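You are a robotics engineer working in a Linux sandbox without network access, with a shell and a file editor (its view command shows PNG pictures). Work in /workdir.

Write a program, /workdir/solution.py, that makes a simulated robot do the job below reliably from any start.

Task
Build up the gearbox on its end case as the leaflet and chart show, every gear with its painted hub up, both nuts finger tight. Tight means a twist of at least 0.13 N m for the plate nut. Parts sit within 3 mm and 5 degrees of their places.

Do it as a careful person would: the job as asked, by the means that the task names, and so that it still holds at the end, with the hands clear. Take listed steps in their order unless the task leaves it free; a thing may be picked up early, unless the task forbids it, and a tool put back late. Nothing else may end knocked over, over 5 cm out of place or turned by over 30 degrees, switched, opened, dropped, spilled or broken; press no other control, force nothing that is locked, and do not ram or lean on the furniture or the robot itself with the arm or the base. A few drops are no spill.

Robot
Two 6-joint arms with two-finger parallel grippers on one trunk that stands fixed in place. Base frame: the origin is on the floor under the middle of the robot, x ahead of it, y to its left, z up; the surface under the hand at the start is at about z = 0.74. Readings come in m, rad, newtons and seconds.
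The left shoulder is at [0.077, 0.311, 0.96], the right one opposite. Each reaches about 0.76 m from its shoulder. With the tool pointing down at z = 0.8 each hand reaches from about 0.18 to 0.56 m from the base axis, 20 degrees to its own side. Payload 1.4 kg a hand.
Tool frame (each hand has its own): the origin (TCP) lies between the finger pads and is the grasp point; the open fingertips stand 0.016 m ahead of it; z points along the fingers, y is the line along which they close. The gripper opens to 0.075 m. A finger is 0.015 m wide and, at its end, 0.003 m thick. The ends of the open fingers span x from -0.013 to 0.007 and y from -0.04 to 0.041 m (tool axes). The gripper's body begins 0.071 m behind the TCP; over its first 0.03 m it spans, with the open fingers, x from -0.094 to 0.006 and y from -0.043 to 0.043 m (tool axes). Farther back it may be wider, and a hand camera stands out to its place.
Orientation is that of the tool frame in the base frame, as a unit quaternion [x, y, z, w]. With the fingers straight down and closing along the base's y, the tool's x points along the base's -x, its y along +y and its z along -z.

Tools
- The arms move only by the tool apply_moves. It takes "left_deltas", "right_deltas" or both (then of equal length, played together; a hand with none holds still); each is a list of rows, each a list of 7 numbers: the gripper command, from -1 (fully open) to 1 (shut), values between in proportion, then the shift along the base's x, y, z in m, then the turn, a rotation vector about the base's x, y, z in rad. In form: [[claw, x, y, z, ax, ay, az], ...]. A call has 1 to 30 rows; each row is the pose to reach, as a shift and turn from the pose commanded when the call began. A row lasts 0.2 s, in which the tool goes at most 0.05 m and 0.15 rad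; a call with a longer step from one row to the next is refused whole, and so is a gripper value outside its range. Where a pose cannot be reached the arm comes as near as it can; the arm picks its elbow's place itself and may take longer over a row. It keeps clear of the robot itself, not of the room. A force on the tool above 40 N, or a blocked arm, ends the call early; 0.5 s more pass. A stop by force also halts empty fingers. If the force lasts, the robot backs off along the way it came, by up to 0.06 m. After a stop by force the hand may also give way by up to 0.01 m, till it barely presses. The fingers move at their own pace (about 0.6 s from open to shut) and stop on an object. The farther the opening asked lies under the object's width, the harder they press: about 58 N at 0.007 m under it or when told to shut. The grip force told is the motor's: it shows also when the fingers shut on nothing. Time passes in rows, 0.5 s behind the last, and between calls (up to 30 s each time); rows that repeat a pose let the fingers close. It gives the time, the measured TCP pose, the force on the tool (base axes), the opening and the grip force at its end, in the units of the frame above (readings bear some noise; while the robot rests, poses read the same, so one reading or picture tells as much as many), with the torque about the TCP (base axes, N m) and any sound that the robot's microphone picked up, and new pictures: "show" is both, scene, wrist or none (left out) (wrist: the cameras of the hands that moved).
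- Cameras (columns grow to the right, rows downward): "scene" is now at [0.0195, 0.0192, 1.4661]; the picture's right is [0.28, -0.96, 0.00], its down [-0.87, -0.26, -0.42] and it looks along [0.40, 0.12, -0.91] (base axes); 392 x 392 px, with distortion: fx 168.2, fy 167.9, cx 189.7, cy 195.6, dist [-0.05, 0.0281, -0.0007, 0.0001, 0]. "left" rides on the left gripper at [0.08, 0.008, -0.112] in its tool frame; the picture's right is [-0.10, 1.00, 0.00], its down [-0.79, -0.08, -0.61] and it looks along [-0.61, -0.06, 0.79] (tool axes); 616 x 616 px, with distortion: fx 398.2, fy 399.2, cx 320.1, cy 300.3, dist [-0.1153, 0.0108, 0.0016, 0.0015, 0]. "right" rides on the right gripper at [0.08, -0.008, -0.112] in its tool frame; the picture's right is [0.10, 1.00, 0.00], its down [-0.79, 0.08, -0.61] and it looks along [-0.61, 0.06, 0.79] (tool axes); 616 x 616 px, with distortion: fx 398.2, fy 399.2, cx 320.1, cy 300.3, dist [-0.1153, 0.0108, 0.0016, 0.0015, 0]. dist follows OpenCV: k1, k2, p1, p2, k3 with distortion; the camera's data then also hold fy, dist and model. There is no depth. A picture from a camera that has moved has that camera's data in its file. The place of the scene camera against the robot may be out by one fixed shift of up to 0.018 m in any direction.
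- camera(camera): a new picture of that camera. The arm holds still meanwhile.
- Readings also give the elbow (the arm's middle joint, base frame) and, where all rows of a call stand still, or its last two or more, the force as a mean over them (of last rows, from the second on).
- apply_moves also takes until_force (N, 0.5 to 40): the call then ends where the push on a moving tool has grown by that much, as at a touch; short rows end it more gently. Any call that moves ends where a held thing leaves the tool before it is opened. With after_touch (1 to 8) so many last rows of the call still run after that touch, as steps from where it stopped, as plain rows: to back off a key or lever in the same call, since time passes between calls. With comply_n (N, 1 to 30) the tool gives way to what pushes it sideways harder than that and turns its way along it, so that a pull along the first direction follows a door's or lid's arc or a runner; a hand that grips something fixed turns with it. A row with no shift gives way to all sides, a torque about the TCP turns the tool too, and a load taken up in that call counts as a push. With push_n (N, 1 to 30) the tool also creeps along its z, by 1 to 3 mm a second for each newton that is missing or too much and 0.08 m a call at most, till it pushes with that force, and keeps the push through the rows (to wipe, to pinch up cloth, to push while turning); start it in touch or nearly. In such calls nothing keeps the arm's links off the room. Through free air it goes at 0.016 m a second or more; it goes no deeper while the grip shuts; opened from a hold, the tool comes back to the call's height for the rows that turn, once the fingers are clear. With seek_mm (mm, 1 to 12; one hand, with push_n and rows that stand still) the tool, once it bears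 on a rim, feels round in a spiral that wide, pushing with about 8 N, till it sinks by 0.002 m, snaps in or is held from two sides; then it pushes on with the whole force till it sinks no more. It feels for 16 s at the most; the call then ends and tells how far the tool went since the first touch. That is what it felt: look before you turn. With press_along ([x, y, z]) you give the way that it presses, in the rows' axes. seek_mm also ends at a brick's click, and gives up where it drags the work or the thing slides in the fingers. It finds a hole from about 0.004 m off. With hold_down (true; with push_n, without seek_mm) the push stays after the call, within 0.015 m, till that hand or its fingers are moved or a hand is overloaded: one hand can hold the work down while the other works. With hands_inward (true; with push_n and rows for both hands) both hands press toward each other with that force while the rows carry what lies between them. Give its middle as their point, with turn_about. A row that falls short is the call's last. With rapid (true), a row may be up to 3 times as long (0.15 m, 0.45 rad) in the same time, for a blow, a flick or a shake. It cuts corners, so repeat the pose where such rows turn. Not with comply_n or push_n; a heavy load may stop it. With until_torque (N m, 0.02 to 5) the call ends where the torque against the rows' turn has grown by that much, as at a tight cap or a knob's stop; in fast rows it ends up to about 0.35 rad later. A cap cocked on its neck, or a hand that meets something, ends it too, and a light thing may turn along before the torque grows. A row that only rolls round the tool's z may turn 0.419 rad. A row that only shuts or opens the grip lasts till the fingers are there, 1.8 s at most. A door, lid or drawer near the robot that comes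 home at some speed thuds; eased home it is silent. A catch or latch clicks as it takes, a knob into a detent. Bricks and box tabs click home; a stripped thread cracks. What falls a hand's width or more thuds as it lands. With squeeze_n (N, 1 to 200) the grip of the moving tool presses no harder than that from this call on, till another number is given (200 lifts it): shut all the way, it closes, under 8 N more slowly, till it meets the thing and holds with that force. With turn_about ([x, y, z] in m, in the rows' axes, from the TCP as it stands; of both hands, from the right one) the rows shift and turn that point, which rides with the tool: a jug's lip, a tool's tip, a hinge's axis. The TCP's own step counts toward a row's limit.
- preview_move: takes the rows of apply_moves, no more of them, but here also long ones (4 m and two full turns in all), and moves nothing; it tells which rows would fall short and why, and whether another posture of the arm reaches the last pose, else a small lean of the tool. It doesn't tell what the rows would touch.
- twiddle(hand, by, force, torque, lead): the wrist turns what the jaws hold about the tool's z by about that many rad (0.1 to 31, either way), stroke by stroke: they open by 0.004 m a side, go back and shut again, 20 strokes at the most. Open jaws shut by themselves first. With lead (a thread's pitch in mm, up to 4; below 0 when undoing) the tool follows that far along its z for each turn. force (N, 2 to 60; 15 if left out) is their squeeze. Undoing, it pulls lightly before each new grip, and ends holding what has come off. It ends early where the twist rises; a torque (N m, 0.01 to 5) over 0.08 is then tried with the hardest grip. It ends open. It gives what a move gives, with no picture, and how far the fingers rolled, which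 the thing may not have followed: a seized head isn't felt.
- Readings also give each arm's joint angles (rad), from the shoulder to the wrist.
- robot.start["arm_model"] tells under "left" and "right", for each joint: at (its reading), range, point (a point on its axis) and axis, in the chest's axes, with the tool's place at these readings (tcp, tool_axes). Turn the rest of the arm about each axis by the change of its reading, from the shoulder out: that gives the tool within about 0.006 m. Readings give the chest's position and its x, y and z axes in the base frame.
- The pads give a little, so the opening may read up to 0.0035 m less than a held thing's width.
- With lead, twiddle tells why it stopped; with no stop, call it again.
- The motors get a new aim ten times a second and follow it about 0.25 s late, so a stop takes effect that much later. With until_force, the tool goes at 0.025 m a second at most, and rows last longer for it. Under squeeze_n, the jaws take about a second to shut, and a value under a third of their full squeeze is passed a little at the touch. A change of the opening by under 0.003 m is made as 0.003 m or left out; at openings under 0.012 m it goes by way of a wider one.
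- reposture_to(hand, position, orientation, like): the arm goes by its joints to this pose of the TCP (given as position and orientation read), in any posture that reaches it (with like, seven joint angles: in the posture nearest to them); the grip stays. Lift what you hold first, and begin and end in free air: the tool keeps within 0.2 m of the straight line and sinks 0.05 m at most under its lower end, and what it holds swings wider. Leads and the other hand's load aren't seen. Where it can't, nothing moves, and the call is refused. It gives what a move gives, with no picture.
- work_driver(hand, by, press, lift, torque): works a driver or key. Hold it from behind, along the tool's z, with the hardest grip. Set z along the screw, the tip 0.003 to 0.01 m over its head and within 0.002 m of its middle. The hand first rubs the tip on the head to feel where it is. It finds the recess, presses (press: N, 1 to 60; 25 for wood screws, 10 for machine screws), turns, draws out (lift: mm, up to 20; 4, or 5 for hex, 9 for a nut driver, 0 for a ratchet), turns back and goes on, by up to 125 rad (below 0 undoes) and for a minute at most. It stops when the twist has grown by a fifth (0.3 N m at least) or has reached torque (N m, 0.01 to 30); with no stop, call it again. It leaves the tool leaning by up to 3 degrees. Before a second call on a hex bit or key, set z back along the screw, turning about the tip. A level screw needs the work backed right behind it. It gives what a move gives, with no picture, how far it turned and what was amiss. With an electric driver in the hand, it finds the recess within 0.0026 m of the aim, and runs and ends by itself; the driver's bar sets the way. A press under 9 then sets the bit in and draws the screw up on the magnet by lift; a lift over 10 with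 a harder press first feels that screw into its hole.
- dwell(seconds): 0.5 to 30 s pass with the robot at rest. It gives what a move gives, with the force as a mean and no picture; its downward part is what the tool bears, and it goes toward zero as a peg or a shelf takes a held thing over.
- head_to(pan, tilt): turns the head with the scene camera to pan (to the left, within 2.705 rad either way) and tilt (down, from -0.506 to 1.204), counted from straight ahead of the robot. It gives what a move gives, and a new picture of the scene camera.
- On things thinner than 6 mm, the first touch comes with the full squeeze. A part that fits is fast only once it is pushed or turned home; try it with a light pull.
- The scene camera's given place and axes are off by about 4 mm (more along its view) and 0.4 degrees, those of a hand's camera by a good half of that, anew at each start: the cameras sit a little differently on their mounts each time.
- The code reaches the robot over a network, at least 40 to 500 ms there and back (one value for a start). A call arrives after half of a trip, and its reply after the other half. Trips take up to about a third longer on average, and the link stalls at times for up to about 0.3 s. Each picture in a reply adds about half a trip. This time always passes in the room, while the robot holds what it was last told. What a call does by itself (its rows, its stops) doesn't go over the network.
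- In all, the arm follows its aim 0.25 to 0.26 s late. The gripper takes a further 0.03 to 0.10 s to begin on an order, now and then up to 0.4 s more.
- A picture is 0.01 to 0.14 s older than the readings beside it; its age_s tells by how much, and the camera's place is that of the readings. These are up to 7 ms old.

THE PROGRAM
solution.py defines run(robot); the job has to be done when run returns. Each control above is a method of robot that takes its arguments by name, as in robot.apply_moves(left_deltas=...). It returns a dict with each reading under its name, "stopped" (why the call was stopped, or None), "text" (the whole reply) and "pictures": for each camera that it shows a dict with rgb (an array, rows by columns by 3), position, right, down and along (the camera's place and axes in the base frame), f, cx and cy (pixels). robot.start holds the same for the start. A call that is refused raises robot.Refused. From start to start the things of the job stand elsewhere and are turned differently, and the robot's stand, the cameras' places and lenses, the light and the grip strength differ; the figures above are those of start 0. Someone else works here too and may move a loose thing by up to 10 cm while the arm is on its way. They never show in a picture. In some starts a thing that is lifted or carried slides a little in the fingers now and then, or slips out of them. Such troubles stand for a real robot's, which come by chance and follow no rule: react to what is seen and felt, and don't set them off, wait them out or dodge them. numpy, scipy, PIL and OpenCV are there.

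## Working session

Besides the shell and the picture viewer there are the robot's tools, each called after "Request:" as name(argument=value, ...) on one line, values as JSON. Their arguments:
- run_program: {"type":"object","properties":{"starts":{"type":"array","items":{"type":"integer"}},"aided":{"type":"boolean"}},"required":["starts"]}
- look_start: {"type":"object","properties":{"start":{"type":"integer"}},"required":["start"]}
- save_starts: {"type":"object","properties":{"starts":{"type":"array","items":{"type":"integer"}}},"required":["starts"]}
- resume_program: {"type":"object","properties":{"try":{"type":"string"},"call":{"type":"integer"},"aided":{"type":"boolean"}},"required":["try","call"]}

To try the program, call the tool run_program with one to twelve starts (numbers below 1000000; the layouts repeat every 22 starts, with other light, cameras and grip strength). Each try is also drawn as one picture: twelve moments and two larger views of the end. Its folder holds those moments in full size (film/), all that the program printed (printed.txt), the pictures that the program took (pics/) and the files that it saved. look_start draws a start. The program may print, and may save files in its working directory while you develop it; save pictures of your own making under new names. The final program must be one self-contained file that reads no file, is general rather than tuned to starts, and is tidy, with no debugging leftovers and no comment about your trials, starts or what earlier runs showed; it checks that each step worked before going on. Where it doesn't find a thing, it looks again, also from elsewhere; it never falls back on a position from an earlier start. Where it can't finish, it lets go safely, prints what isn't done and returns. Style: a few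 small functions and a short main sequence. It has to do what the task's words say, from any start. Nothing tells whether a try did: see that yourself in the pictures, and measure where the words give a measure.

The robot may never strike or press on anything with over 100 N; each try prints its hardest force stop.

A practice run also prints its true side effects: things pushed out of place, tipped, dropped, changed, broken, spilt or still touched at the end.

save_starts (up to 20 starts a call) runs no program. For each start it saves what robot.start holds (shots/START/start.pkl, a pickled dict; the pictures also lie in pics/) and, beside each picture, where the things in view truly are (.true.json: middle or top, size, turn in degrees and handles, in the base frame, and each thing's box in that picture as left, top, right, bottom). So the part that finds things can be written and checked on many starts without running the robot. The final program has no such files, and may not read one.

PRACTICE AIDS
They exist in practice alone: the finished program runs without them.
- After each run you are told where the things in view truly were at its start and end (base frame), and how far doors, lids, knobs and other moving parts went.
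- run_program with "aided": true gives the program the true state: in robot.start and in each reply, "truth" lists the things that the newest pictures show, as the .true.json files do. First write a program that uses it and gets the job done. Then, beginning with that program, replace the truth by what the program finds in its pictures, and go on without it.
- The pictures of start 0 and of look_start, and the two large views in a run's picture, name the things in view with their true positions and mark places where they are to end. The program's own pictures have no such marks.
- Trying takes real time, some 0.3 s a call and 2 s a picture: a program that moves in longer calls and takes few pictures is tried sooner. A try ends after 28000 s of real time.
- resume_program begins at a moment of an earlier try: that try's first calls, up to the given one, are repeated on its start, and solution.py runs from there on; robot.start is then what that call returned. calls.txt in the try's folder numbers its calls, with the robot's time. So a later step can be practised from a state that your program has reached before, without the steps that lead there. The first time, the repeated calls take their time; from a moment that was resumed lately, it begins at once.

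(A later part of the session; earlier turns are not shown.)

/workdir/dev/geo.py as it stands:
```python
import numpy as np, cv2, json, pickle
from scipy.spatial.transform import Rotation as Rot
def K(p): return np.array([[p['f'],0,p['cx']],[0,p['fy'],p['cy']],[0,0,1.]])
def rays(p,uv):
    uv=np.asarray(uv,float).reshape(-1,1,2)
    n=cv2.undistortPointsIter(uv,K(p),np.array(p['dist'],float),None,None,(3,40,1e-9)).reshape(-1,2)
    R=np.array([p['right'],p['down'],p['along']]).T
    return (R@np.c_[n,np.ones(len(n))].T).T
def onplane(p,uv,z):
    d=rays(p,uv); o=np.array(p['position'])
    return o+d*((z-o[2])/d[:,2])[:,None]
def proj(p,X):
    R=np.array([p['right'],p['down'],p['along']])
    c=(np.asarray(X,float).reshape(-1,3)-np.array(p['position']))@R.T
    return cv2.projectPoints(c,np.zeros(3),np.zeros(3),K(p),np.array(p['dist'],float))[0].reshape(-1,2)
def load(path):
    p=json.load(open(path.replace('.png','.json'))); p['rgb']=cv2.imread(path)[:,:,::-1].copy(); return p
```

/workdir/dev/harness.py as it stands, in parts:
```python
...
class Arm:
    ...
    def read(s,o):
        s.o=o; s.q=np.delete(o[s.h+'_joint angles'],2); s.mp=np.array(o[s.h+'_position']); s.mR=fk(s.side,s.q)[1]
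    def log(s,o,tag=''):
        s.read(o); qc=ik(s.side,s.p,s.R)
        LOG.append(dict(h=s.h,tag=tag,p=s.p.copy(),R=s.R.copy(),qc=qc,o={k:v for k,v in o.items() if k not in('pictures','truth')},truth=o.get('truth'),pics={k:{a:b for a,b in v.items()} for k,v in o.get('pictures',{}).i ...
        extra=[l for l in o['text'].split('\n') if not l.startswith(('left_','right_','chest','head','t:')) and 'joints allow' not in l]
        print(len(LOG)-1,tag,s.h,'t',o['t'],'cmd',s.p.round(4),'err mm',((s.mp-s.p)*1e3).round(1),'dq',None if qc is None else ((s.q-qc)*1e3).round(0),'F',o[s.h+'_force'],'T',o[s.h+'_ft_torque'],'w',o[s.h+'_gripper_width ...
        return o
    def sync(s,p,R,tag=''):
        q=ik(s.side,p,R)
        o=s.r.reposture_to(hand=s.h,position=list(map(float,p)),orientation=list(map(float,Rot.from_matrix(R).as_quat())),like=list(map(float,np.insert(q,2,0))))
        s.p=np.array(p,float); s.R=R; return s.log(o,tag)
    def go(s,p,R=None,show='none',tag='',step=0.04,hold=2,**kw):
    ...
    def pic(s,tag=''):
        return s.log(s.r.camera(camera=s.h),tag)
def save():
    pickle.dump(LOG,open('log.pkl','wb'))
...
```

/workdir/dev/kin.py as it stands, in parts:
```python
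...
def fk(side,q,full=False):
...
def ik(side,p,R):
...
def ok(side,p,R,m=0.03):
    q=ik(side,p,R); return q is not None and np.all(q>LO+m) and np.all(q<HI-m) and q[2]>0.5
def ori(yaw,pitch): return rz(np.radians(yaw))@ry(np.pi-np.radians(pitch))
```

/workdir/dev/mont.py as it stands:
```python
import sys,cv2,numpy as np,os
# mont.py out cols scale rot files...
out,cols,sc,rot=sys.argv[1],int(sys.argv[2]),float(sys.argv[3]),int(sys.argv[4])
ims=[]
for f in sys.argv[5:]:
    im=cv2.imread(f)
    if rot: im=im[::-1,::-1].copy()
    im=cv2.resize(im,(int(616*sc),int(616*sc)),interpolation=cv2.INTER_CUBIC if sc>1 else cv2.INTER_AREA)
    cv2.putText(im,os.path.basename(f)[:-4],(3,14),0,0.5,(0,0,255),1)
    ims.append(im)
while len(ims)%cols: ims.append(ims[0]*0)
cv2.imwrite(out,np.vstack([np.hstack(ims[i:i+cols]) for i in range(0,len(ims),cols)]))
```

View /workdir/pics/m.png

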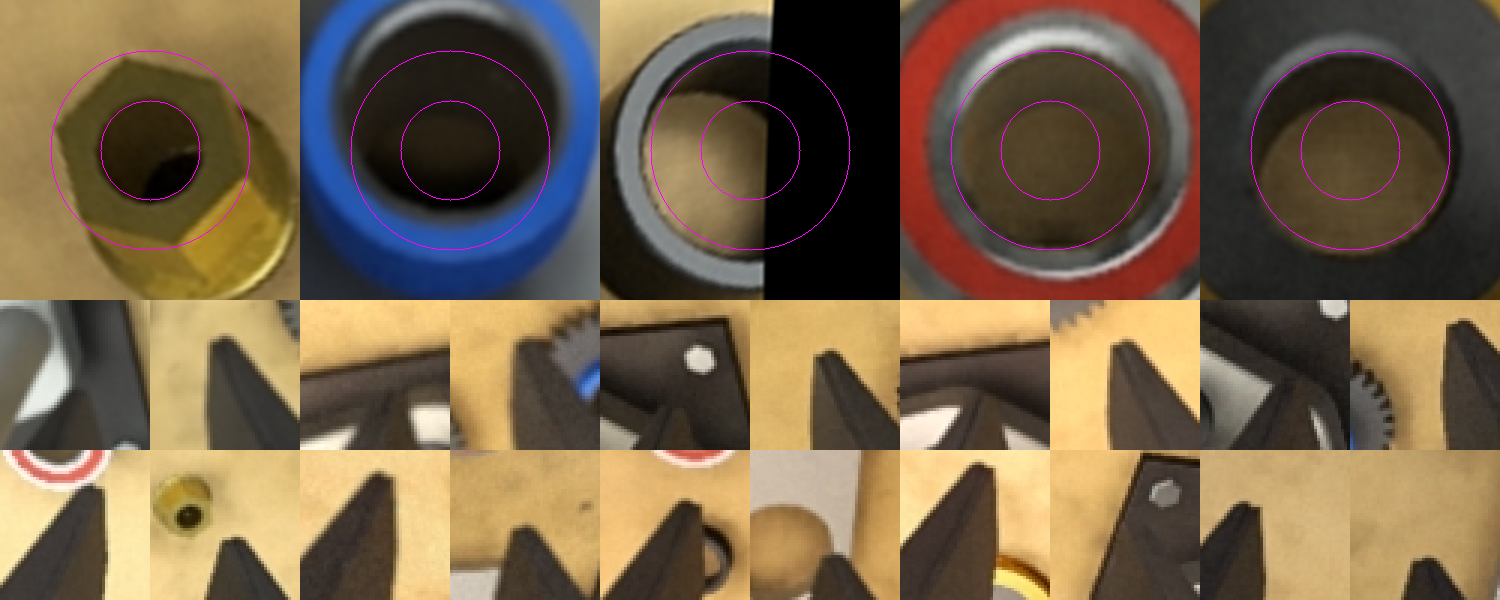

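```bash
cd /workdir; cat > dev/e3.py <<'E'
def qrows(A,Q,tag='',show='none'):
    rows=[]
    for q in Q:
        p,R=fk(A.side,q); rows.append([A.g,*(p-A.p),*Rot.from_matrix(R@A.R.T).as_rotvec()])
    o=A.r.apply_moves(**{A.h+'_deltas':np.array(rows).tolist()},show=show)
    A.p,A.R=p,R; return A.log(o,tag)
D=np.array([6,22,17,16,12,12])*1e-3
def run(robot):
    L=Arm(robot,'left'); R=Arm(robot,'right')
    R.sync([0.36,-0.08,0.92],ori(0,0))
    L.sync([0.36,0.3,1.02],ori(-45,25)); L.go([0.36,0.10,1.02],ori(-90,45),'wrist','side')
    R.g=1; R.go(R.p,hold=4); L.pic('side shut'); R.pic('shut')
    R.g=0.25; R.go(R.p,ori(90,0),hold=4); L.pic('front 28'); R.pic('28')
    R.g=-1; R.go(R.p,hold=4); L.pic('front open'); R.pic('open')
    R.go([0.40,-0.04,0.97],ori(0,0)); L.pic('side near')
    R.go([0.30,-0.04,0.97],ori(0,0)); L.pic('side near')
    R.go([0.36,-0.05,1.0],ori(90,40)); L.pic('below')
    R.go([0.27,-0.2,1.0],ori(0,0))
    L.go([0.36,0.3,1.0],ori(-45,25))
    for p,Rr in (([0.41,0.23,0.95],ori(0,0)),([0.5,0.4,0.82],ori(10,25))):
        L.sync(p,Rr); q=ik(1,L.p,L.R)
        L.log(robot.dwell(seconds=3),'dwell')
        for k in range(2):
            qrows(L,[q+D*(-1)**(i//2)*1.6*(1-i/28) for i in range(28)]+[q,q],'dither2')
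            qrows(L,[q+D*2]*3,'up')
            qrows(L,[q+D*(-1)**(i)*2.5*(1-i/28) for i in range(28)]+[q,q],'dither1')
            qrows(L,[q-D*2]*3,'down')
        for k in list(range(-8,12))+list(range(10,-14,-1)):
            qrows(L,[q+D*k/5]*2,f'step{k}')
    save()
E
cat dev/kin.py dev/harness.py dev/e3.py > solution.py; python3 -c "
import sys; sys.path.insert(0,'dev')
from kin import *
print(ik(1,[0.36,0.10,1.02],ori(-90,45)),ik(-1,[0.36,-0.05,1.0],ori(90,40)),ik(-1,[0.40,-0.04,0.97],ori(0,0)))
for z in (0.752,0.91):
  for pitch in (-40,-30,-20,-10,0,10,20,30,40,45,50):
    best=max((r,y) for y in range(-180,180,5) for r in np.arange(0.45,0.76,0.005) if ok(1,[0.06+r,0.3,z],ori(y,pitch)))
    print(z,pitch,best)
"
```

```text
[ 0.36175061  0.09222598  1.65690959  1.05230137  0.84818996 -1.07943164] [ 0.53256511  0.1790356   1.6161746   0.94362402  0.98391566 -0.91501626] [0.59517951 0.89873618 0.56458842 1.67826805 1.57079633 0.59517951]
0.752 -40 (np.float64(0.6000000000000001), 120)
0.752 -30 (np.float64(0.5950000000000002), 120)
0.752 -20 (np.float64(0.5800000000000001), 120)
0.752 -10 (np.float64(0.5650000000000002), 120)
0.752 0 (np.float64(0.55), 120)
0.752 10 (np.float64(0.53), 115)
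0.752 20 (np.float64(0.5700000000000001), 15)
0.752 30 (np.float64(0.6100000000000001), 15)
0.752 40 (np.float64(0.6500000000000001), 10)
0.752 45 (np.float64(0.6700000000000002), 5)
0.752 50 (np.float64(0.6850000000000003), 10)
0.91 -40 (np.float64(0.5900000000000001), 120)
0.91 -30 (np.float64(0.5700000000000001), 120)
0.91 -20 (np.float64(0.5550000000000002), 120)
0.91 -10 (np.float64(0.5350000000000001), 120)
0.91 0 (np.float64(0.5050000000000001), 120)
0.91 10 (np.float64(0.49000000000000005), 75)
0.91 20 (np.float64(0.5350000000000001), 10)
0.91 30 (np.float64(0.5800000000000001), 5)
0.91 40 (np.float64(0.6250000000000002), 5)
0.91 45 (np.float64(0.6450000000000002), 10)
0.91 50 (np.float64(0.6650000000000003), 10)
```

Request:
run_program(starts=[0])

```text
start 0: the program crashed; ended at 7 s after 5 calls; force stops 0; side effects: none; picture: runs/005_start0/film.png
truly, at the start (base frame, m): eighteen tooth gear middle [0.593, 0.49, 0.75], turned -88.0 degrees; forty tooth gear middle [0.469, 0.716, 0.75], turned -24.0 degrees; twenty-three tooth gear middle [0.406, 0.601, 0.75], turned -47.0 degrees; spacer sleeve middle [0.394, -0.055, 0.745], turned -145.0 degrees; synchro hub middle [0.575, -0.232, 0.745], turned -58.0 degrees; twenty-three tooth gear middle [0.26, 0.324, 0.75], turned 103.0 degrees; thirty-five tooth gear middle [0.306, 0.508, 0.75], turned 41.0 degrees; spacer sleeve middle [0.268, -0.258, 0.745], turned 68.0 degrees; spacer sleeve middle [0.394, -0.133, 0.745], turned 134.0 degrees; twenty-seven tooth gear middle [0.291, 0.631, 0.75], turned 57.0 degrees; thirty-one tooth gear middle [0.413, 0.49, 0.75], turned 100.0 degrees; spacer sleeve middle [0.258, 0.039, 0.745], turned 49.0 degrees; synchro hub middle [0.26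, -0.166, 0.745], turned -34.0 degrees; thirty-one tooth gear middle [0.566, 0.388, 0.75], turned 22.0 degrees; twenty-seven tooth gear middle [0.436, 0.395, 0.75], turned 158.0 degrees; sealed bearing middle [0.361, -0.214, 0.746], turned -64.0 degrees
truly, at the end (base frame, m): eighteen tooth gear middle [0.593, 0.49, 0.75], turned -88.0 degrees; forty tooth gear middle [0.469, 0.716, 0.75], turned -24.0 degrees; twenty-three tooth gear middle [0.406, 0.601, 0.75], turned -47.0 degrees; spacer sleeve middle [0.394, -0.055, 0.745], turned -145.0 degrees; synchro hub middle [0.575, -0.232, 0.745], turned -58.0 degrees; twenty-three tooth gear middle [0.26, 0.324, 0.75], turned 103.0 degrees; thirty-five tooth gear middle [0.306, 0.508, 0.75], turned 41.0 degrees; spacer sleeve middle [0.268, -0.258, 0.745], turned 68.0 degrees; spacer sleeve middle [0.394, -0.133, 0.745], turned 134.0 degrees; twenty-seven tooth gear middle [0.291, 0.631, 0.75], turned 57.0 degrees; thirty-one tooth gear middle [0.413, 0.49, 0.75], turned 100.0 degrees; spacer sleeve middle [0.258, 0.039, 0.745], turned 49.0 degrees; synchro hub middle [0.26, -0.166, 0.745], turned -34.0 degrees; thirty-one tooth gear middle [0.566, 0.388, 0.75], turned 22.0 degrees; twenty-seven tooth gear middle [0.436, 0.395, 0.75], turned 158.0 degrees; sealed bearing middle [0.361, -0.214, 0.746], turned -64.0 degrees
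0  right t 1.1 cmd [ 0.36 -0.08  0.92] err mm [-13.2  -7.6  -2.8] dq [ 2. -8. 32. 31.  3. 23.] F [-2.5, -1.6, -2.4] T [0.01, 0.12, -0.08] w 0.075 None []
1  left t 2.3 cmd [0.36 0.3  1.02] err mm [-7.3  6.7 -1. ] dq [ -9.  14. -18.  44.  35.  32.] F [1.9, -0.8, 1.4] T [0.08, 0.06, -0.01] w 0.075 None []
2 side left t 4.8 cmd [0.36 0.1  1.02] err mm [-5.6  7.8 -4.3] dq [ -6. -19.  29.   7.  21.  11.] F [-2.1, 1.3, -1.6] T [0.04, 0.03, 0.01] w 0.075 None []
3  right t 7.0 cmd [ 0.36 -0.08  0.92] err mm [-4.8 -3.8 -1.1] dq [ 0. -8. 18.  6.  3.  9.] F [-2.6, -1.0, -1.2] T [-0.02, -0.02, -0.06] w 0.0 None []
Traceback (most recent call last):
  File "solution.py", line 75, in run
    R.g=1; R.go(R.p,hold=4); L.pic('side shut'); R.pic('shut')
                             ~~~~~^^^^^^^^^^^^^
  File "solution.py", line 60, in pic
    return s.log(s.r.camera(camera=s.h),tag)
           ~~~~~^^^^^^^^^^^^^^^^^^^^^^^^^^^^
  File "solution.py", line 41, in log
    s.read(o); qc=ik(s.side,s.p,s.R)
    ~~~~~~^^^
  File "solution.py", line 39, in read
    s.o=o; s.q=np.delete(o[s.h+'_joint angles'],2); s.mp=np.array(o[s.h+'_position']); s.mR=fk(s.side,s.q)[1]
                         ~^^^^^^^^^^^^^^^^^^^^^
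KeyError: 'left_joint angles'
```

```bash
cd /workdir; python3 - <<'E'
s=open('dev/harness.py').read()
s=s.replace("return s.log(s.r.camera(camera=s.h),tag)","return s.go(s.p,show='wrist',tag=tag,hold=0)")
open('dev/harness.py','w').write(s)
E
cat dev/kin.py dev/harness.py dev/e3.py > solution.py
```

```text
(no output)
```

Request:
run_program(starts=[0])

```text
start 0: the program crashed; ended at 42 s after 23 calls; force stops 0; side effects: none; picture: runs/006_start0/film.png
truly, at the start (base frame, m): eighteen tooth gear middle [0.593, 0.49, 0.75], turned -88.0 degrees; forty tooth gear middle [0.469, 0.716, 0.75], turned -24.0 degrees; twenty-three tooth gear middle [0.406, 0.601, 0.75], turned -47.0 degrees; spacer sleeve middle [0.394, -0.055, 0.745], turned -145.0 degrees; synchro hub middle [0.575, -0.232, 0.745], turned -58.0 degrees; twenty-three tooth gear middle [0.26, 0.324, 0.75], turned 103.0 degrees; thirty-five tooth gear middle [0.306, 0.508, 0.75], turned 41.0 degrees; spacer sleeve middle [0.268, -0.258, 0.745], turned 68.0 degrees; spacer sleeve middle [0.394, -0.133, 0.745], turned 134.0 degrees; twenty-seven tooth gear middle [0.291, 0.631, 0.75], turned 57.0 degrees; thirty-one tooth gear middle [0.413, 0.49, 0.75], turned 100.0 degrees; spacer sleeve middle [0.258, 0.039, 0.745], turned 49.0 degrees; synchro hub middle [0.26, -0.166, 0.745], turned -34.0 degrees; thirty-one tooth gear middle [0.566, 0.388, 0.75], turned 22.0 degrees; twenty-seven tooth gear middle [0.436, 0.395, 0.75], turned 158.0 degrees; sealed bearing middle [0.361, -0.214, 0.746], turned -64.0 degrees
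truly, at the end (base frame, m): eighteen tooth gear middle [0.593, 0.49, 0.75], turned -88.0 degrees; spacer sleeve middle [0.394, -0.055, 0.745], turned -145.0 degrees; synchro hub middle [0.575, -0.232, 0.745], turned -58.0 degrees; twenty-three tooth gear middle [0.26, 0.324, 0.75], turned 103.0 degrees; thirty-five tooth gear middle [0.306, 0.508, 0.75], turned 41.0 degrees; spacer sleeve middle [0.268, -0.258, 0.745], turned 68.0 degrees; spacer sleeve middle [0.394, -0.133, 0.745], turned 134.0 degrees; thirty-one tooth gear middle [0.413, 0.49, 0.75], turned 100.0 degrees; spacer sleeve middle [0.258, 0.039, 0.745], turned 49.0 degrees; synchro hub middle [0.26, -0.166, 0.745], turned -34.0 degrees; thirty-one tooth gear middle [0.566, 0.388, 0.75], turned 22.0 degrees; twenty-seven tooth gear middle [0.436, 0.395, 0.75], turned 158.0 degrees; sealed bearing middle [0.361, -0.214, 0.746], turned -64.0 degrees; sealed bearing middle [0.483, -0.218, 0.746], turned -106.0 degrees; bearing plate middle [0.579, 0.145, 0.745], turned 82.0 degrees; plate nut middle [0.626, -0.07, 0.747], turned -79.0 degrees
3.    3. -359.] F [-5.7, -2.6, -2.1] T [0.03, -0.02, 0.05] w 0.0745 None ['right hand out of reach, approached as far as the arm can: row 11 (row 11: joint 4 at its end (1 is at the shoulder); short by 0.008 m and 0.122 rad)']
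13 side near left t 22.9 cmd [0.36 0.1  1.02] err mm [-5.4  7.4 -4. ] dq [ -8. -17.  27.   9.  16.   2.] F [-3.4, 0.7, -1.9] T [0.1, 0.05, 0.04] w 0.075 None []
14  right t 24.7 cmd [ 0.3  -0.04  0.97] err mm [ -9.2 -11.1 -17.1] dq [  32.  -14.   88.  -65.    2. -343.] F [2.5, 1.5, 0.3] T [-0.06, -0.01, 0.02] w 0.0745 None []
15 side near left t 25.6 cmd [0.36 0.1  1.02] err mm [-5.3  7.4 -4.1] dq [ -8. -17.  27.   9.  16.   2.] F [-3.3, -0.1, -1.3] T [0.06, 0.07, 0.02] w 0.075 None []
16  right t 29.6 cmd [ 0.36 -0.05  1.  ] err mm [ -6.8  -8.2 -13.7] dq [  10.  -99.  176.  -92.    9. -340.] F [1.1, 1.4, 0.5] T [-0.05, -0.05, -0.03] w 0.0745 None []
17 below left t 30.4 cmd [0.36 0.1  1.02] err mm [-5.3  7.4 -4.1] dq [ -8. -17.  27.   9.  16.   2.] F [-3.8, 0.5, -1.0] T [0.05, 0.0, 0.04] w 0.075 None []
18  right t 34.2 cmd [ 0.27 -0.2   1.  ] err mm [-13.1  -7.8 -14.3] dq [  47.  -56.  108.  -63.  -11. -333.] F [-1.2, -0.4, -1.6] T [0.04, 0.01, 0.03] w 0.0745 None []
19  left t 36.7 cmd [0.36 0.3  1.  ] err mm [ 5.3 -2.   1.2] dq [  2.  12. -13.  -8. -14. -10.] F [1.4, -0.1, 1.0] T [-0.01, -0.04, -0.04] w 0.075 None []
20  left t 37.9 cmd [0.41 0.23 0.95] err mm [ 1.  -2.1 -2.9] dq [ -3. -16.  31. -38. -46. -99.] F [-3.8, -0.3, -2.3] T [-0.02, 0.01, -0.04] w 0.075 None []
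21 dwell left t 41.6 cmd [0.41 0.23 0.95] err mm [-1.7 -1.3  1.6] dq [ -1. -14.  13.  -7. -14.  -8.] F [-3.5, 0.4, -1.0] T [-0.05, -0.04, -0.05] w 0.075 None []
Traceback (most recent call last):
  File "solution.py", line 87, in run
    qrows(L,[q+D*(-1)**(i//2)*1.6*(1-i/28) for i in range(28)]+[q,q],'dither2')
    ~~~~~^^^^^^^^^^^^^^^^^^^^^^^^^^^^^^^^^^^^^^^^^^^^^^^^^^^^^^^^^^^^^^^^^^^^^^
  File "solution.py", line 68, in qrows
    o=A.r.apply_moves(**{A.h+'_deltas':np.array(rows).tolist()},show=show)
Refused: row 3 steps farther than a row can; nothing moved
```

```bash
cd /workdir; ls runs/006_start0/pics/*.png | tr '\n' ' '; cut -c1-170 runs/006_start0/printed.txt | sed -n 3,14p; P=runs/006_start0/pics; python3 dev/mont.py pics/m.png 3 0.85 1 $(ls $P/*left.png | sed -n '2,5p') $(ls $P/*right.png | sed -n '2,3p')
```

```text
runs/006_start0/pics/000_left.png runs/006_start0/pics/000_right.png runs/006_start0/pics/000_scene.png runs/006_start0/pics/003_left.png runs/006_start0/pics/006_left.png runs/006_start0/pics/007_right.png runs/006_start0/pics/010_left.png runs/006_start0/pics/011_right.png runs/006_start0/pics/013_left.png runs/006_start0/pics/014_right.png runs/006_start0/pics/017_left.png runs/006_start0/pics/020_left.png runs/006_start0/pics/022_left.png 2 side left t 4.8 cmd [0.36 0.1  1.02] err mm [-5.4  7.7 -4.1] dq [ -8. -19.  27.   9.  18.   6.] F [-2.7, 1.3, -1.9] T [0.04, 0.02, 0.01] w 0.075 None []
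3  right t 7.0 cmd [ 0.36 -0.08  0.92] err mm [-4.8 -3.8 -1.1] dq [ 0. -8. 18.  6.  3.  9.] F [-2.6, -1.0, -1.2] T [-0.02, -0.02, -0.06] w 0.0 None []
4 side shut left t 7.8 cmd [0.36 0.1  1.02] err mm [-5.4  7.5 -4.1] dq [ -8. -17.  27.   9.  16.   2.] F [-3.1, -0.2, -1.7] T [0.04, 0.02, 0.04] w 0.075 None []
5 shut right t 8.8 cmd [ 0.36 -0.08  0.92] err mm [-4.8 -3.8 -1.1] dq [ 0. -8. 18.  6.  3.  9.] F [-1.8, -0.6, -0.3] T [0.0, 0.02, -0.03] w 0.0 None []
6  right t 13.0 cmd [ 0.36 -0.08  0.92] err mm [ 1.  -3.1 -6. ] dq [ -6.  27. -12.  11.   3.   8.] F [3.3, 1.6, 0.5] T [-0.03, 0.03, -0.02] w 0.0281 None []
7 front 28 left t 13.9 cmd [0.36 0.1  1.02] err mm [-5.4  7.4 -4.1] dq [ -8. -17.  27.   9.  16.   2.] F [-2.4, 0.6, -0.5] T [0.04, 0.02, 0.03] w 0.075 None []
8 28 right t 14.8 cmd [ 0.36 -0.08  0.92] err mm [ 1.  -3.1 -6. ] dq [ -6.  27. -12.  11.   3.   8.] F [3.3, 2.0, 0.7] T [-0.03, 0.01, -0.03] w 0.0281 None []
9  right t 17.1 cmd [ 0.36 -0.08  0.92] err mm [ 1.1 -2.9 -6.1] dq [-6. 20. -2.  1.  3.  8.] F [2.8, 2.6, 0.9] T [-0.02, 0.01, -0.02] w 0.0745 None []
10 front open left t 17.9 cmd [0.36 0.1  1.02] err mm [-5.4  7.4 -4.1] dq [ -8. -17.  27.   9.  16.   2.] F [-2.9, 1.3, -2.6] T [0.06, 0.03, 0.03] w 0.075 None []
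11 open right t 18.9 cmd [ 0.36 -0.08  0.92] err mm [ 1.1 -2.9 -6.1] dq [-6. 20. -2.  1.  3.  8.] F [3.8, 2.2, 0.6] T [-0.07, -0.03, -0.01] w 0.0745 None []
12  right t 21.9 cmd [ 0.4  -0.04  0.97] err mm [-12.1 -11.2  -8.1] dq [  30. -138.  278. -163.    3. -359.] F [-5.7, -2.6, -2.1] T [0.03, -0.02, 0.05] w 0.0745 None ['ri
13 side near left t 22.9 cmd [0.36 0.1  1.02] err mm [-5.4  7.4 -4. ] dq [ -8. -17.  27.   9.  16.   2.] F [-3.4, 0.7, -1.9] T [0.1, 0.05, 0.04] w 0.075 None []
```

View /workdir/pics/m.png

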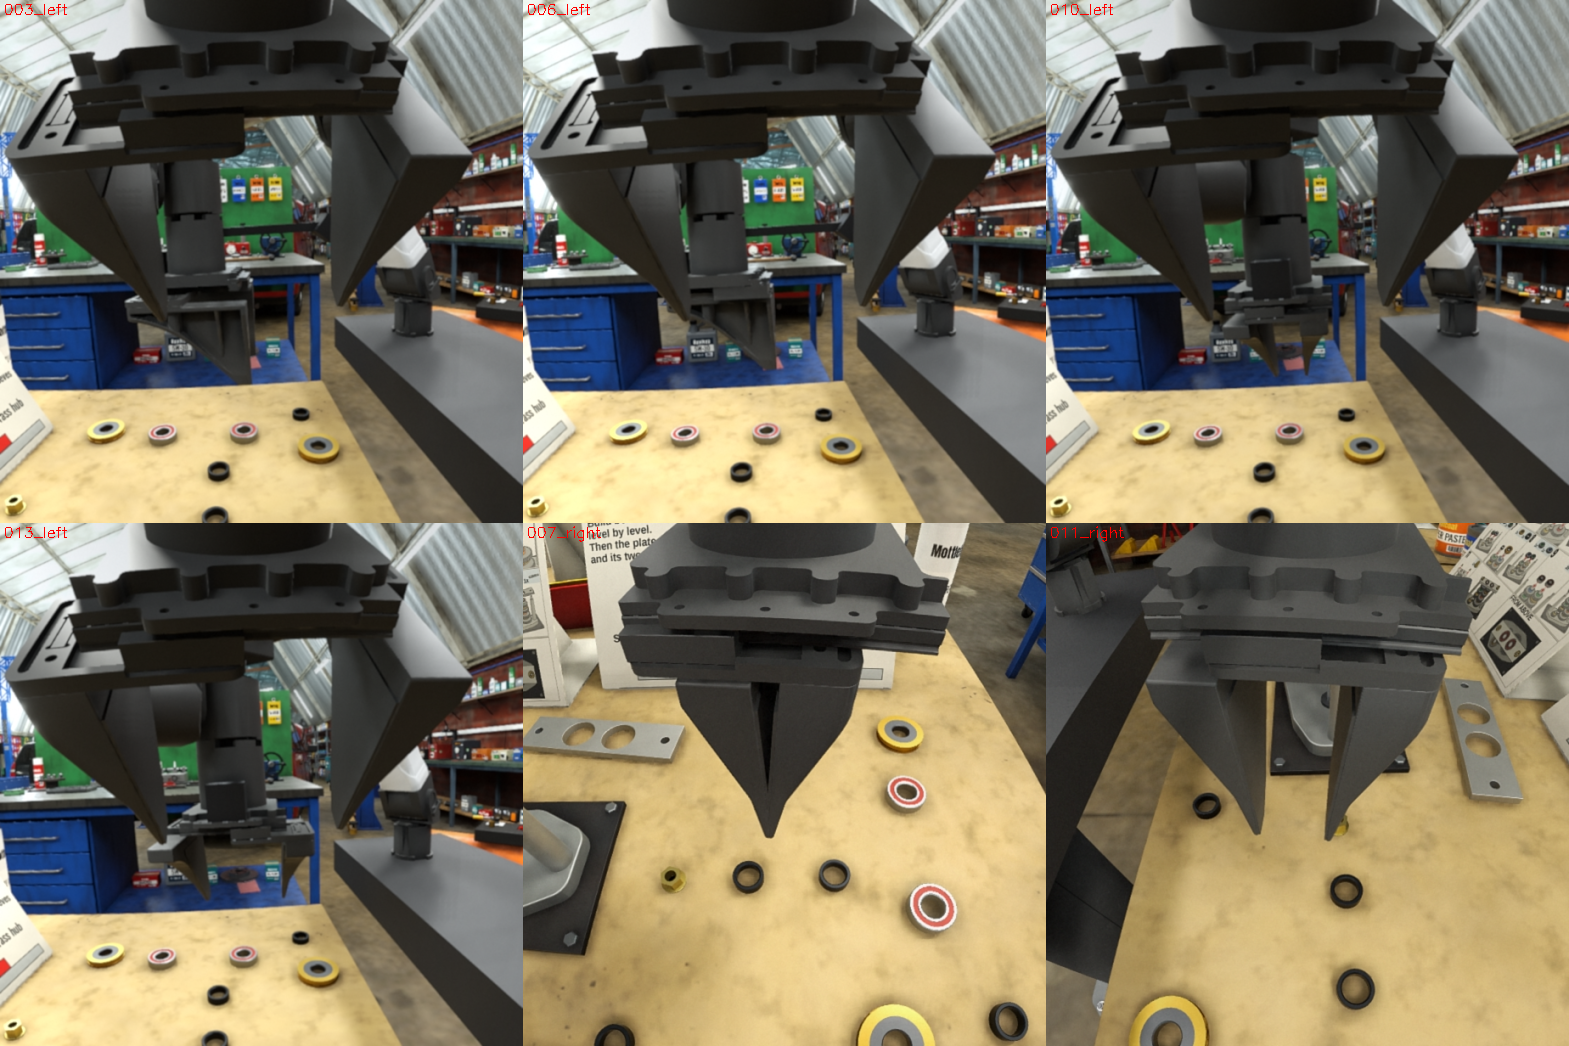

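```bash
cd /workdir; python3 - <<'E'
s=open('dev/e3.py').read()
a=s.index("    R.sync([0.36"); b=s.index("    for p,Rr in")
s=s[:a]+'''    R.sync([0.32,-0.06,0.82],ori(0,0)); R.go(R.p)
    L.sync([0.32,0.3,1.0],ori(-45,25)); L.go([0.30,0.06,0.98],ori(-90,35)); L.pic('side')
    R.g=1; R.go(R.p,hold=4); L.pic('side shut'); R.pic('shut')
    R.g=0.25; R.go(R.p,ori(45,0),hold=4); L.pic('45')
    R.go(R.p,ori(90,0),hold=4); L.pic('front 28'); R.pic('28')
    R.g=-1; R.go(R.p,hold=4); L.pic('front open'); R.pic('open')
    R.go(R.p,ori(-30,0)); L.pic('-30')
    R.go([0.27,-0.2,1.0],ori(0,0))
    L.go([0.36,0.3,1.0],ori(-45,25))
'''+s[b:]
s=s.replace("D=np.array([6,22,17,16,12,12])","D=np.array([6,22,-17,16,12,12])").replace("*2.5*(1-i/28)","*2.2*(1-i/28)")
open('dev/e3.py','w').write(s)
E
cat dev/kin.py dev/harness.py dev/e3.py > solution.py
```

```text
(no output)
```

Request:
run_program(starts=[0])

```text
start 0: the program ran to its end; ended at 201 s after 128 calls; force stops 0; side effects: none; picture: runs/007_start0/film.png
truly, at the start (base frame, m): eighteen tooth gear middle [0.593, 0.49, 0.75], turned -88.0 degrees; forty tooth gear middle [0.469, 0.716, 0.75], turned -24.0 degrees; twenty-three tooth gear middle [0.406, 0.601, 0.75], turned -47.0 degrees; spacer sleeve middle [0.394, -0.055, 0.745], turned -145.0 degrees; synchro hub middle [0.575, -0.232, 0.745], turned -58.0 degrees; twenty-three tooth gear middle [0.26, 0.324, 0.75], turned 103.0 degrees; thirty-five tooth gear middle [0.306, 0.508, 0.75], turned 41.0 degrees; spacer sleeve middle [0.268, -0.258, 0.745], turned 68.0 degrees; spacer sleeve middle [0.394, -0.133, 0.745], turned 134.0 degrees; twenty-seven tooth gear middle [0.291, 0.631, 0.75], turned 57.0 degrees; thirty-one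 tooth gear middle [0.413, 0.49, 0.75], turned 100.0 degrees; spacer sleeve middle [0.258, 0.039, 0.745], turned 49.0 degrees; synchro hub middle [0.26, -0.166, 0.745], turned -34.0 degrees; thirty-one tooth gear middle [0.566, 0.388, 0.75], turned 22.0 degrees; twenty-seven tooth gear middle [0.436, 0.395, 0.75], turned 158.0 degrees; sealed bearing middle [0.361, -0.214, 0.746], turned -64.0 degrees
truly, at the end (base frame, m): twenty-three tooth gear middle [0.406, 0.601, 0.75], turned -47.0 degrees; spacer sleeve middle [0.394, -0.055, 0.745], turned -145.0 degrees; synchro hub middle [0.575, -0.232, 0.745], turned -58.0 degrees; twenty-three tooth gear middle [0.26, 0.324, 0.75], turned 103.0 degrees; thirty-five tooth gear middle [0.306, 0.508, 0.75], turned 41.0 degrees; spacer sleeve middle [0.268, -0.258, 0.745], turned 68.0 degrees; spacer sleeve middle [0.394, -0.133, 0.745], turned 134.0 degrees; thirty-one tooth gear middle [0.413, 0.49, 0.75], turned 100.0 degrees; spacer sleeve middle [0.258, 0.039, 0.745], turned 49.0 degrees; synchro hub middle [0.26, -0.166, 0.745], turned -34.0 degrees; thirty-one tooth gear middle [0.566, 0.388, 0.75], turned 22.0 degrees; twenty-seven tooth gear middle [0.436, 0.395, 0.75], turned 158.0 degrees; sealed bearing middle [0.361, -0.214, 0.746], turned -64.0 degrees; sealed bearing middle [0.483, -0.218, 0.746], turned -106.0 degrees; bearing plate middle [0.579, 0.145, 0.745], turned 82.0 degrees; plate nut middle [0.391, 0.014, 0.747], turned -134.0 degrees
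 0.0] w 0.075 None []
113 step1 left t 185.3 cmd [0.4999 0.3997 0.8189] err mm [-1.5 -0.3 -4.2] dq [  3.  17. -17.  20.   9.   8.] F [2.4, 0.6, -0.8] T [0.0, 0.01, 0.03] w 0.075 None []
114 step0 left t 186.4 cmd [0.5  0.4  0.82] err mm [-3.4 -0.3 -7.9] dq [ 2. 22. -6. 12. 11. 11.] F [3.0, 0.6, -1.0] T [0.02, 0.06, 0.04] w 0.075 None []
115 step-1 left t 187.5 cmd [0.5001 0.4003 0.8211] err mm [-3.3 -0.4 -8.8] dq [  3.  26. -10.  13.  14.  12.] F [3.5, 0.2, -1.6] T [-0.03, 0.06, 0.02] w 0.075 None []
116 step-2 left t 188.6 cmd [0.5002 0.4006 0.8223] err mm [-2.6 -0.3 -8.5] dq [  4.  26. -13.  13.  15.   7.] F [4.8, 1.1, -0.3] T [0.0, 0.03, 0.04] w 0.075 None []
117 step-3 left t 189.7 cmd [0.5003 0.4008 0.8234] err mm [-2.7 -0.4 -9.6] dq [  6.  29. -17.  16.  18.  10.] F [4.3, 0.3, -0.4] T [0.06, 0.05, 0.03] w 0.075 None []
118 step-4 left t 190.8 cmd [0.5004 0.4011 0.8246] err mm [-2.3 -1.7 -9. ] dq [  7.  26. -13.  15.  13.  12.] F [3.6, 0.3, -1.3] T [-0.01, 0.07, 0.04] w 0.075 None []
119 step-5 left t 191.9 cmd [0.5005 0.4014 0.8257] err mm [-2.7 -2.  -9.6] dq [ 6. 26. -9. 11. 13. 11.] F [3.6, 1.2, -0.1] T [0.03, 0.03, 0.02] w 0.075 None []
120 step-6 left t 193.0 cmd [0.5005 0.4017 0.8268] err mm [ -2.6  -2.2 -10.6] dq [  7.  30. -13.  14.  16.  13.] F [2.0, 0.4, -1.0] T [0.01, 0.01, 0.07] w 0.075 None []
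121 step-7 left t 194.0 cmd [0.5006 0.4019 0.828 ] err mm [-2.  -1.9 -9.3] dq [  8.  29. -16.  15.  18.  12.] F [3.2, 0.9, -0.7] T [0.01, 0.07, 0.05] w 0.075 None []
122 step-8 left t 195.1 cmd [0.5007 0.4022 0.8291] err mm [-1.6 -1.3 -9.8] dq [  5.  30. -16.  13.  10.  13.] F [4.6, -0.1, -1.2] T [0.06, 0.08, 0.02] w 0.075 None []
123 step-9 left t 196.2 cmd [0.5007 0.4025 0.8303] err mm [-1.1 -1.6 -9.3] dq [  6.  31. -19.  17.  12.  15.] F [4.2, 0.4, -0.4] T [-0.02, 0.05, 0.03] w 0.075 None []
124 step-10 left t 197.3 cmd [0.5008 0.4027 0.8314] err mm [-1.5 -1.3 -9. ] dq [  5.  29. -15.  16.   9.   7.] F [2.7, 0.3, -1.4] T [-0.03, 0.07, 0.02] w 0.075 None []
125 step-11 left t 198.4 cmd [0.5009 0.403  0.8325] err mm [-1.6 -1.4 -9.9] dq [  6.  33. -19.  19.  12.   8.] F [3.3, 0.4, 0.5] T [0.02, 0.04, 0.04] w 0.075 None []
126 step-12 left t 199.6 cmd [0.5009 0.4033 0.8337] err mm [-1.2 -1.6 -9.5] dq [  7.  32. -19.  17.  12.   6.] F [3.5, 0.8, -0.9] T [0.02, 0.04, 0.02] w 0.075 None []
127 step-13 left t 200.6 cmd [0.501  0.4036 0.8348] err mm [-1.4 -1.7 -8.6] dq [  7.  30. -17.  17.  15.   7.] F [3.5, 0.5, -0.6] T [0.0, 0.02, 0.02] w 0.075 None []
```

```bash
cd /workdir; python3 -c "import matplotlib; print(matplotlib.__version__)"; grep -E "dither|dwell| up | down " runs/007_start0/printed.txt | cut -c1-125; python3 - <<'E'
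import sys; sys.path.insert(0,'dev')
from geo import *; from kin import *
np.set_printoptions(precision=1,suppress=True,linewidth=180)
L=pickle.load(open('runs/007_start0/log.pkl','rb'))
S=[e for e in L if e['tag'].startswith('step')][:44]
q0=[e for e in S if e['tag']=='step0'][0]['qc']
Q=np.array([np.delete(e['o']['left_joint angles'],2)-q0 for e in S])*1e3; C=np.array([e['qc']-q0 for e in S])*1e3
for j in (0,1,2,3,5):
    print('c',j,' '.join(f'{v:3.0f}' for v in C[:,j])); print('q',j,' '.join(f'{v:3.0f}' for v in Q[:,j]))
E
P=runs/007_start0/pics; python3 dev/mont.py pics/m.png 3 0.85 1 $(ls $P/*left.png | sed -n '2,7p')
```

```text
21 dwell left t 35.8 cmd [0.41 0.23 0.95] err mm [-2.2 -0.8  1.2] dq [ -1. -17.  20. -12. -11.  -8.] F [-3.1, 0.7, -2.0] T [-
22 dither2 left t 42.5 cmd [0.41 0.23 0.95] err mm [-1.8  0.1 -2.1] dq [ 0.  2.  6. -0.  0. -1.] F [-1.1, 0.8, -1.1] T [-0.01
23 up left t 43.8 cmd [0.4098 0.2287 0.9435] err mm [-1.   1.3  2.4] dq [ -8. -19.  18. -11. -12. -13.] F [-3.8, 1.3, -0.8] T
24 dither1 left t 50.5 cmd [0.41 0.23 0.95] err mm [-0.8  1.3 -4.8] dq [-1. 12.  1.  2.  7.  4.] F [-0.6, -1.1, -1.4] T [0.02
25 down left t 51.8 cmd [0.41   0.2314 0.9565] err mm [ 0.1 -0.9 -5. ] dq [  5.  28. -19.  16.  10.   9.] F [4.4, -0.6, 0.8] 
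26 dither2 left t 58.5 cmd [0.41 0.23 0.95] err mm [-1.2  0.2 -2.2] dq [ 0.  4.  4. -0.  2. -1.] F [0.2, 0.6, 0.0] T [-0.03, 
27 up left t 59.8 cmd [0.4098 0.2287 0.9435] err mm [-0.9  1.6  1.8] dq [ -6. -16.  14.  -9.  -8. -12.] F [-3.6, 1.9, -1.8] T
28 dither1 left t 66.5 cmd [0.41 0.23 0.95] err mm [-0.7  0.1 -4.5] dq [ 2. 16. -4.  5.  7.  2.] F [0.3, 0.0, -0.1] T [-0.01,
29 down left t 67.8 cmd [0.41   0.2314 0.9565] err mm [-0.5  0.9 -4.3] dq [ 4. 16. -5.  6. 13.  3.] F [3.8, 0.1, 0.8] T [0.03
75 dwell left t 120.8 cmd [0.5  0.4  0.82] err mm [0.  3.  3.3] dq [-5. -3. -9. 14.  3.  8.] F [1.4, 1.0, 1.3] T [-0.01, 0.04
76 dither2 left t 127.6 cmd [0.5  0.4  0.82] err mm [-1.8  0.1 -2.7] dq [0. 4. 3. 2. 3. 1.] F [1.3, -0.6, -0.1] T [-0.02, 0.0
77 up left t 128.8 cmd [0.4988 0.3972 0.8087] err mm [-1.2  1.6  5.1] dq [ -8. -21.  18.  -9. -14.  -9.] F [-4.3, -0.5, 0.3] 
78 dither1 left t 135.5 cmd [0.5  0.4  0.82] err mm [-4.2  0.1 -7.8] dq [ 0. 16.  1.  7.  6.  3.] F [1.7, 0.5, -0.8] T [0.0, 
79 down left t 136.8 cmd [0.5008 0.4027 0.8314] err mm [-1.6 -2.4 -8.3] dq [  9.  29. -19.  21.  14.   9.] F [4.2, 0.2, -0.6]
80 dither2 left t 143.5 cmd [0.5  0.4  0.82] err mm [-2.6 -0.7 -2.6] dq [ 0.  2.  8. -2.  3.  1.] F [0.2, 0.1, -0.7] T [0.01,
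81 up left t 144.8 cmd [0.4988 0.3972 0.8087] err mm [-0.7  1.8  5.4] dq [ -8. -21.  16.  -9. -16. -11.] F [-4.0, -1.8, -0.4]
82 dither1 left t 151.5 cmd [0.5  0.4  0.82] err mm [-3.3  0.5 -6.8] dq [ 0. 16. -0.  3.  6.  3.] F [1.4, 0.0, -0.8] T [0.02,
83 down left t 152.8 cmd [0.5008 0.4027 0.8314] err mm [-1.5 -0.6 -7.6] dq [  5.  25. -17.  18.  14.   7.] F [3.8, 0.6, 0.5] 
c 0 -10  -8  -7  -6  -5  -4  -2  -1   0   1   2   4   5   6   7   8  10  11  12  13  12  11  10   8   7   6   5   4   2   1   0  -1  -2  -4  -5  -6  -7  -8 -10 -11 -12 -13 -14 -16
q 0  -8  -7  -7  -5  -5  -3  -5  -5  -3  -3  -3  -3  -3  -3   0   0   2   2   4   4   4   4   4   4   2   2   2   0   2   0   0   0  -1  -1  -1  -1  -1  -3  -5  -5  -7  -8  -8 -10
c 1 -35 -31 -26 -22 -18 -13  -9  -4   0   4   9  13  18  22  26  31  35  40  44  48  44  40  35  31  26  22  18  13   9   4   0  -4  -9 -13 -18 -22 -26 -31 -35 -40 -44 -48 -53 -57
q 1 -28 -28 -28 -26 -26 -26 -26 -24 -24 -21  -5  -7  -5   0   7   7  18  21  21  21  21  26  25  25  25  25  23  23  23  23  23  23  19  19   9   5   2  -2  -3 -17 -19 -23 -26 -35
c 2  27  24  20  17  14  10   7   3   0  -3  -7 -10 -14 -17 -20 -24 -27 -31 -34 -37 -34 -31 -27 -24 -20 -17 -14 -10  -7  -3   0   3   7  10  14  17  20  24  27  31  34  37  41  44
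q 2  29  27  27  27  27  27  25  20  22  20   8   8   8   6  -1  -2  -9 -11 -13 -13 -13 -15 -15 -15 -13 -15 -13 -15 -13  -9  -9  -9  -6  -6   1   3   6  10  11  20  24  24  25  31
c 3 -26 -22 -19 -16 -13 -10  -6  -3   0   3   6  10  13  16  19  22  26  29  32  35  32  29  26  22  19  16  13  10   6   3   0  -3  -6 -10 -13 -16 -19 -22 -26 -29 -32 -35 -38 -42
q 3 -24 -24 -24 -22 -22 -16 -16 -14 -14 -14  -5  -3  -0   2  11  11  14  18  18  18  18  21  19  19  18  18  18  18  16   9   7   7   4   4  -2  -5 -10 -14 -14 -22 -22 -22 -24 -31
c 5 -19 -17 -14 -12 -10  -7  -5  -2   0   2   5   7  10  12  14  17  19  22  24  26  24  22  19  17  14  12  10   7   5   2   0  -2  -5  -7 -10 -12 -14 -17 -19 -22 -24 -26 -29 -31
q 5 -19 -19 -19 -17 -17 -14 -12 -12 -10  -5  -5   0  -1   0   9  11  11  11  12  12  12  12  12  12  12  12  11   9  11   7   6   6  -1  -1  -3  -3 -10 -10 -10 -15 -15 -21 -21 -26Traceback (most recent call last):
  File "<string>", line 1, in <module>
    import matplotlib; print(matplotlib.__version__)
    ^^^^^^^^^^^^^^^^^
ModuleNotFoundError: No module named 'matplotlib'
```

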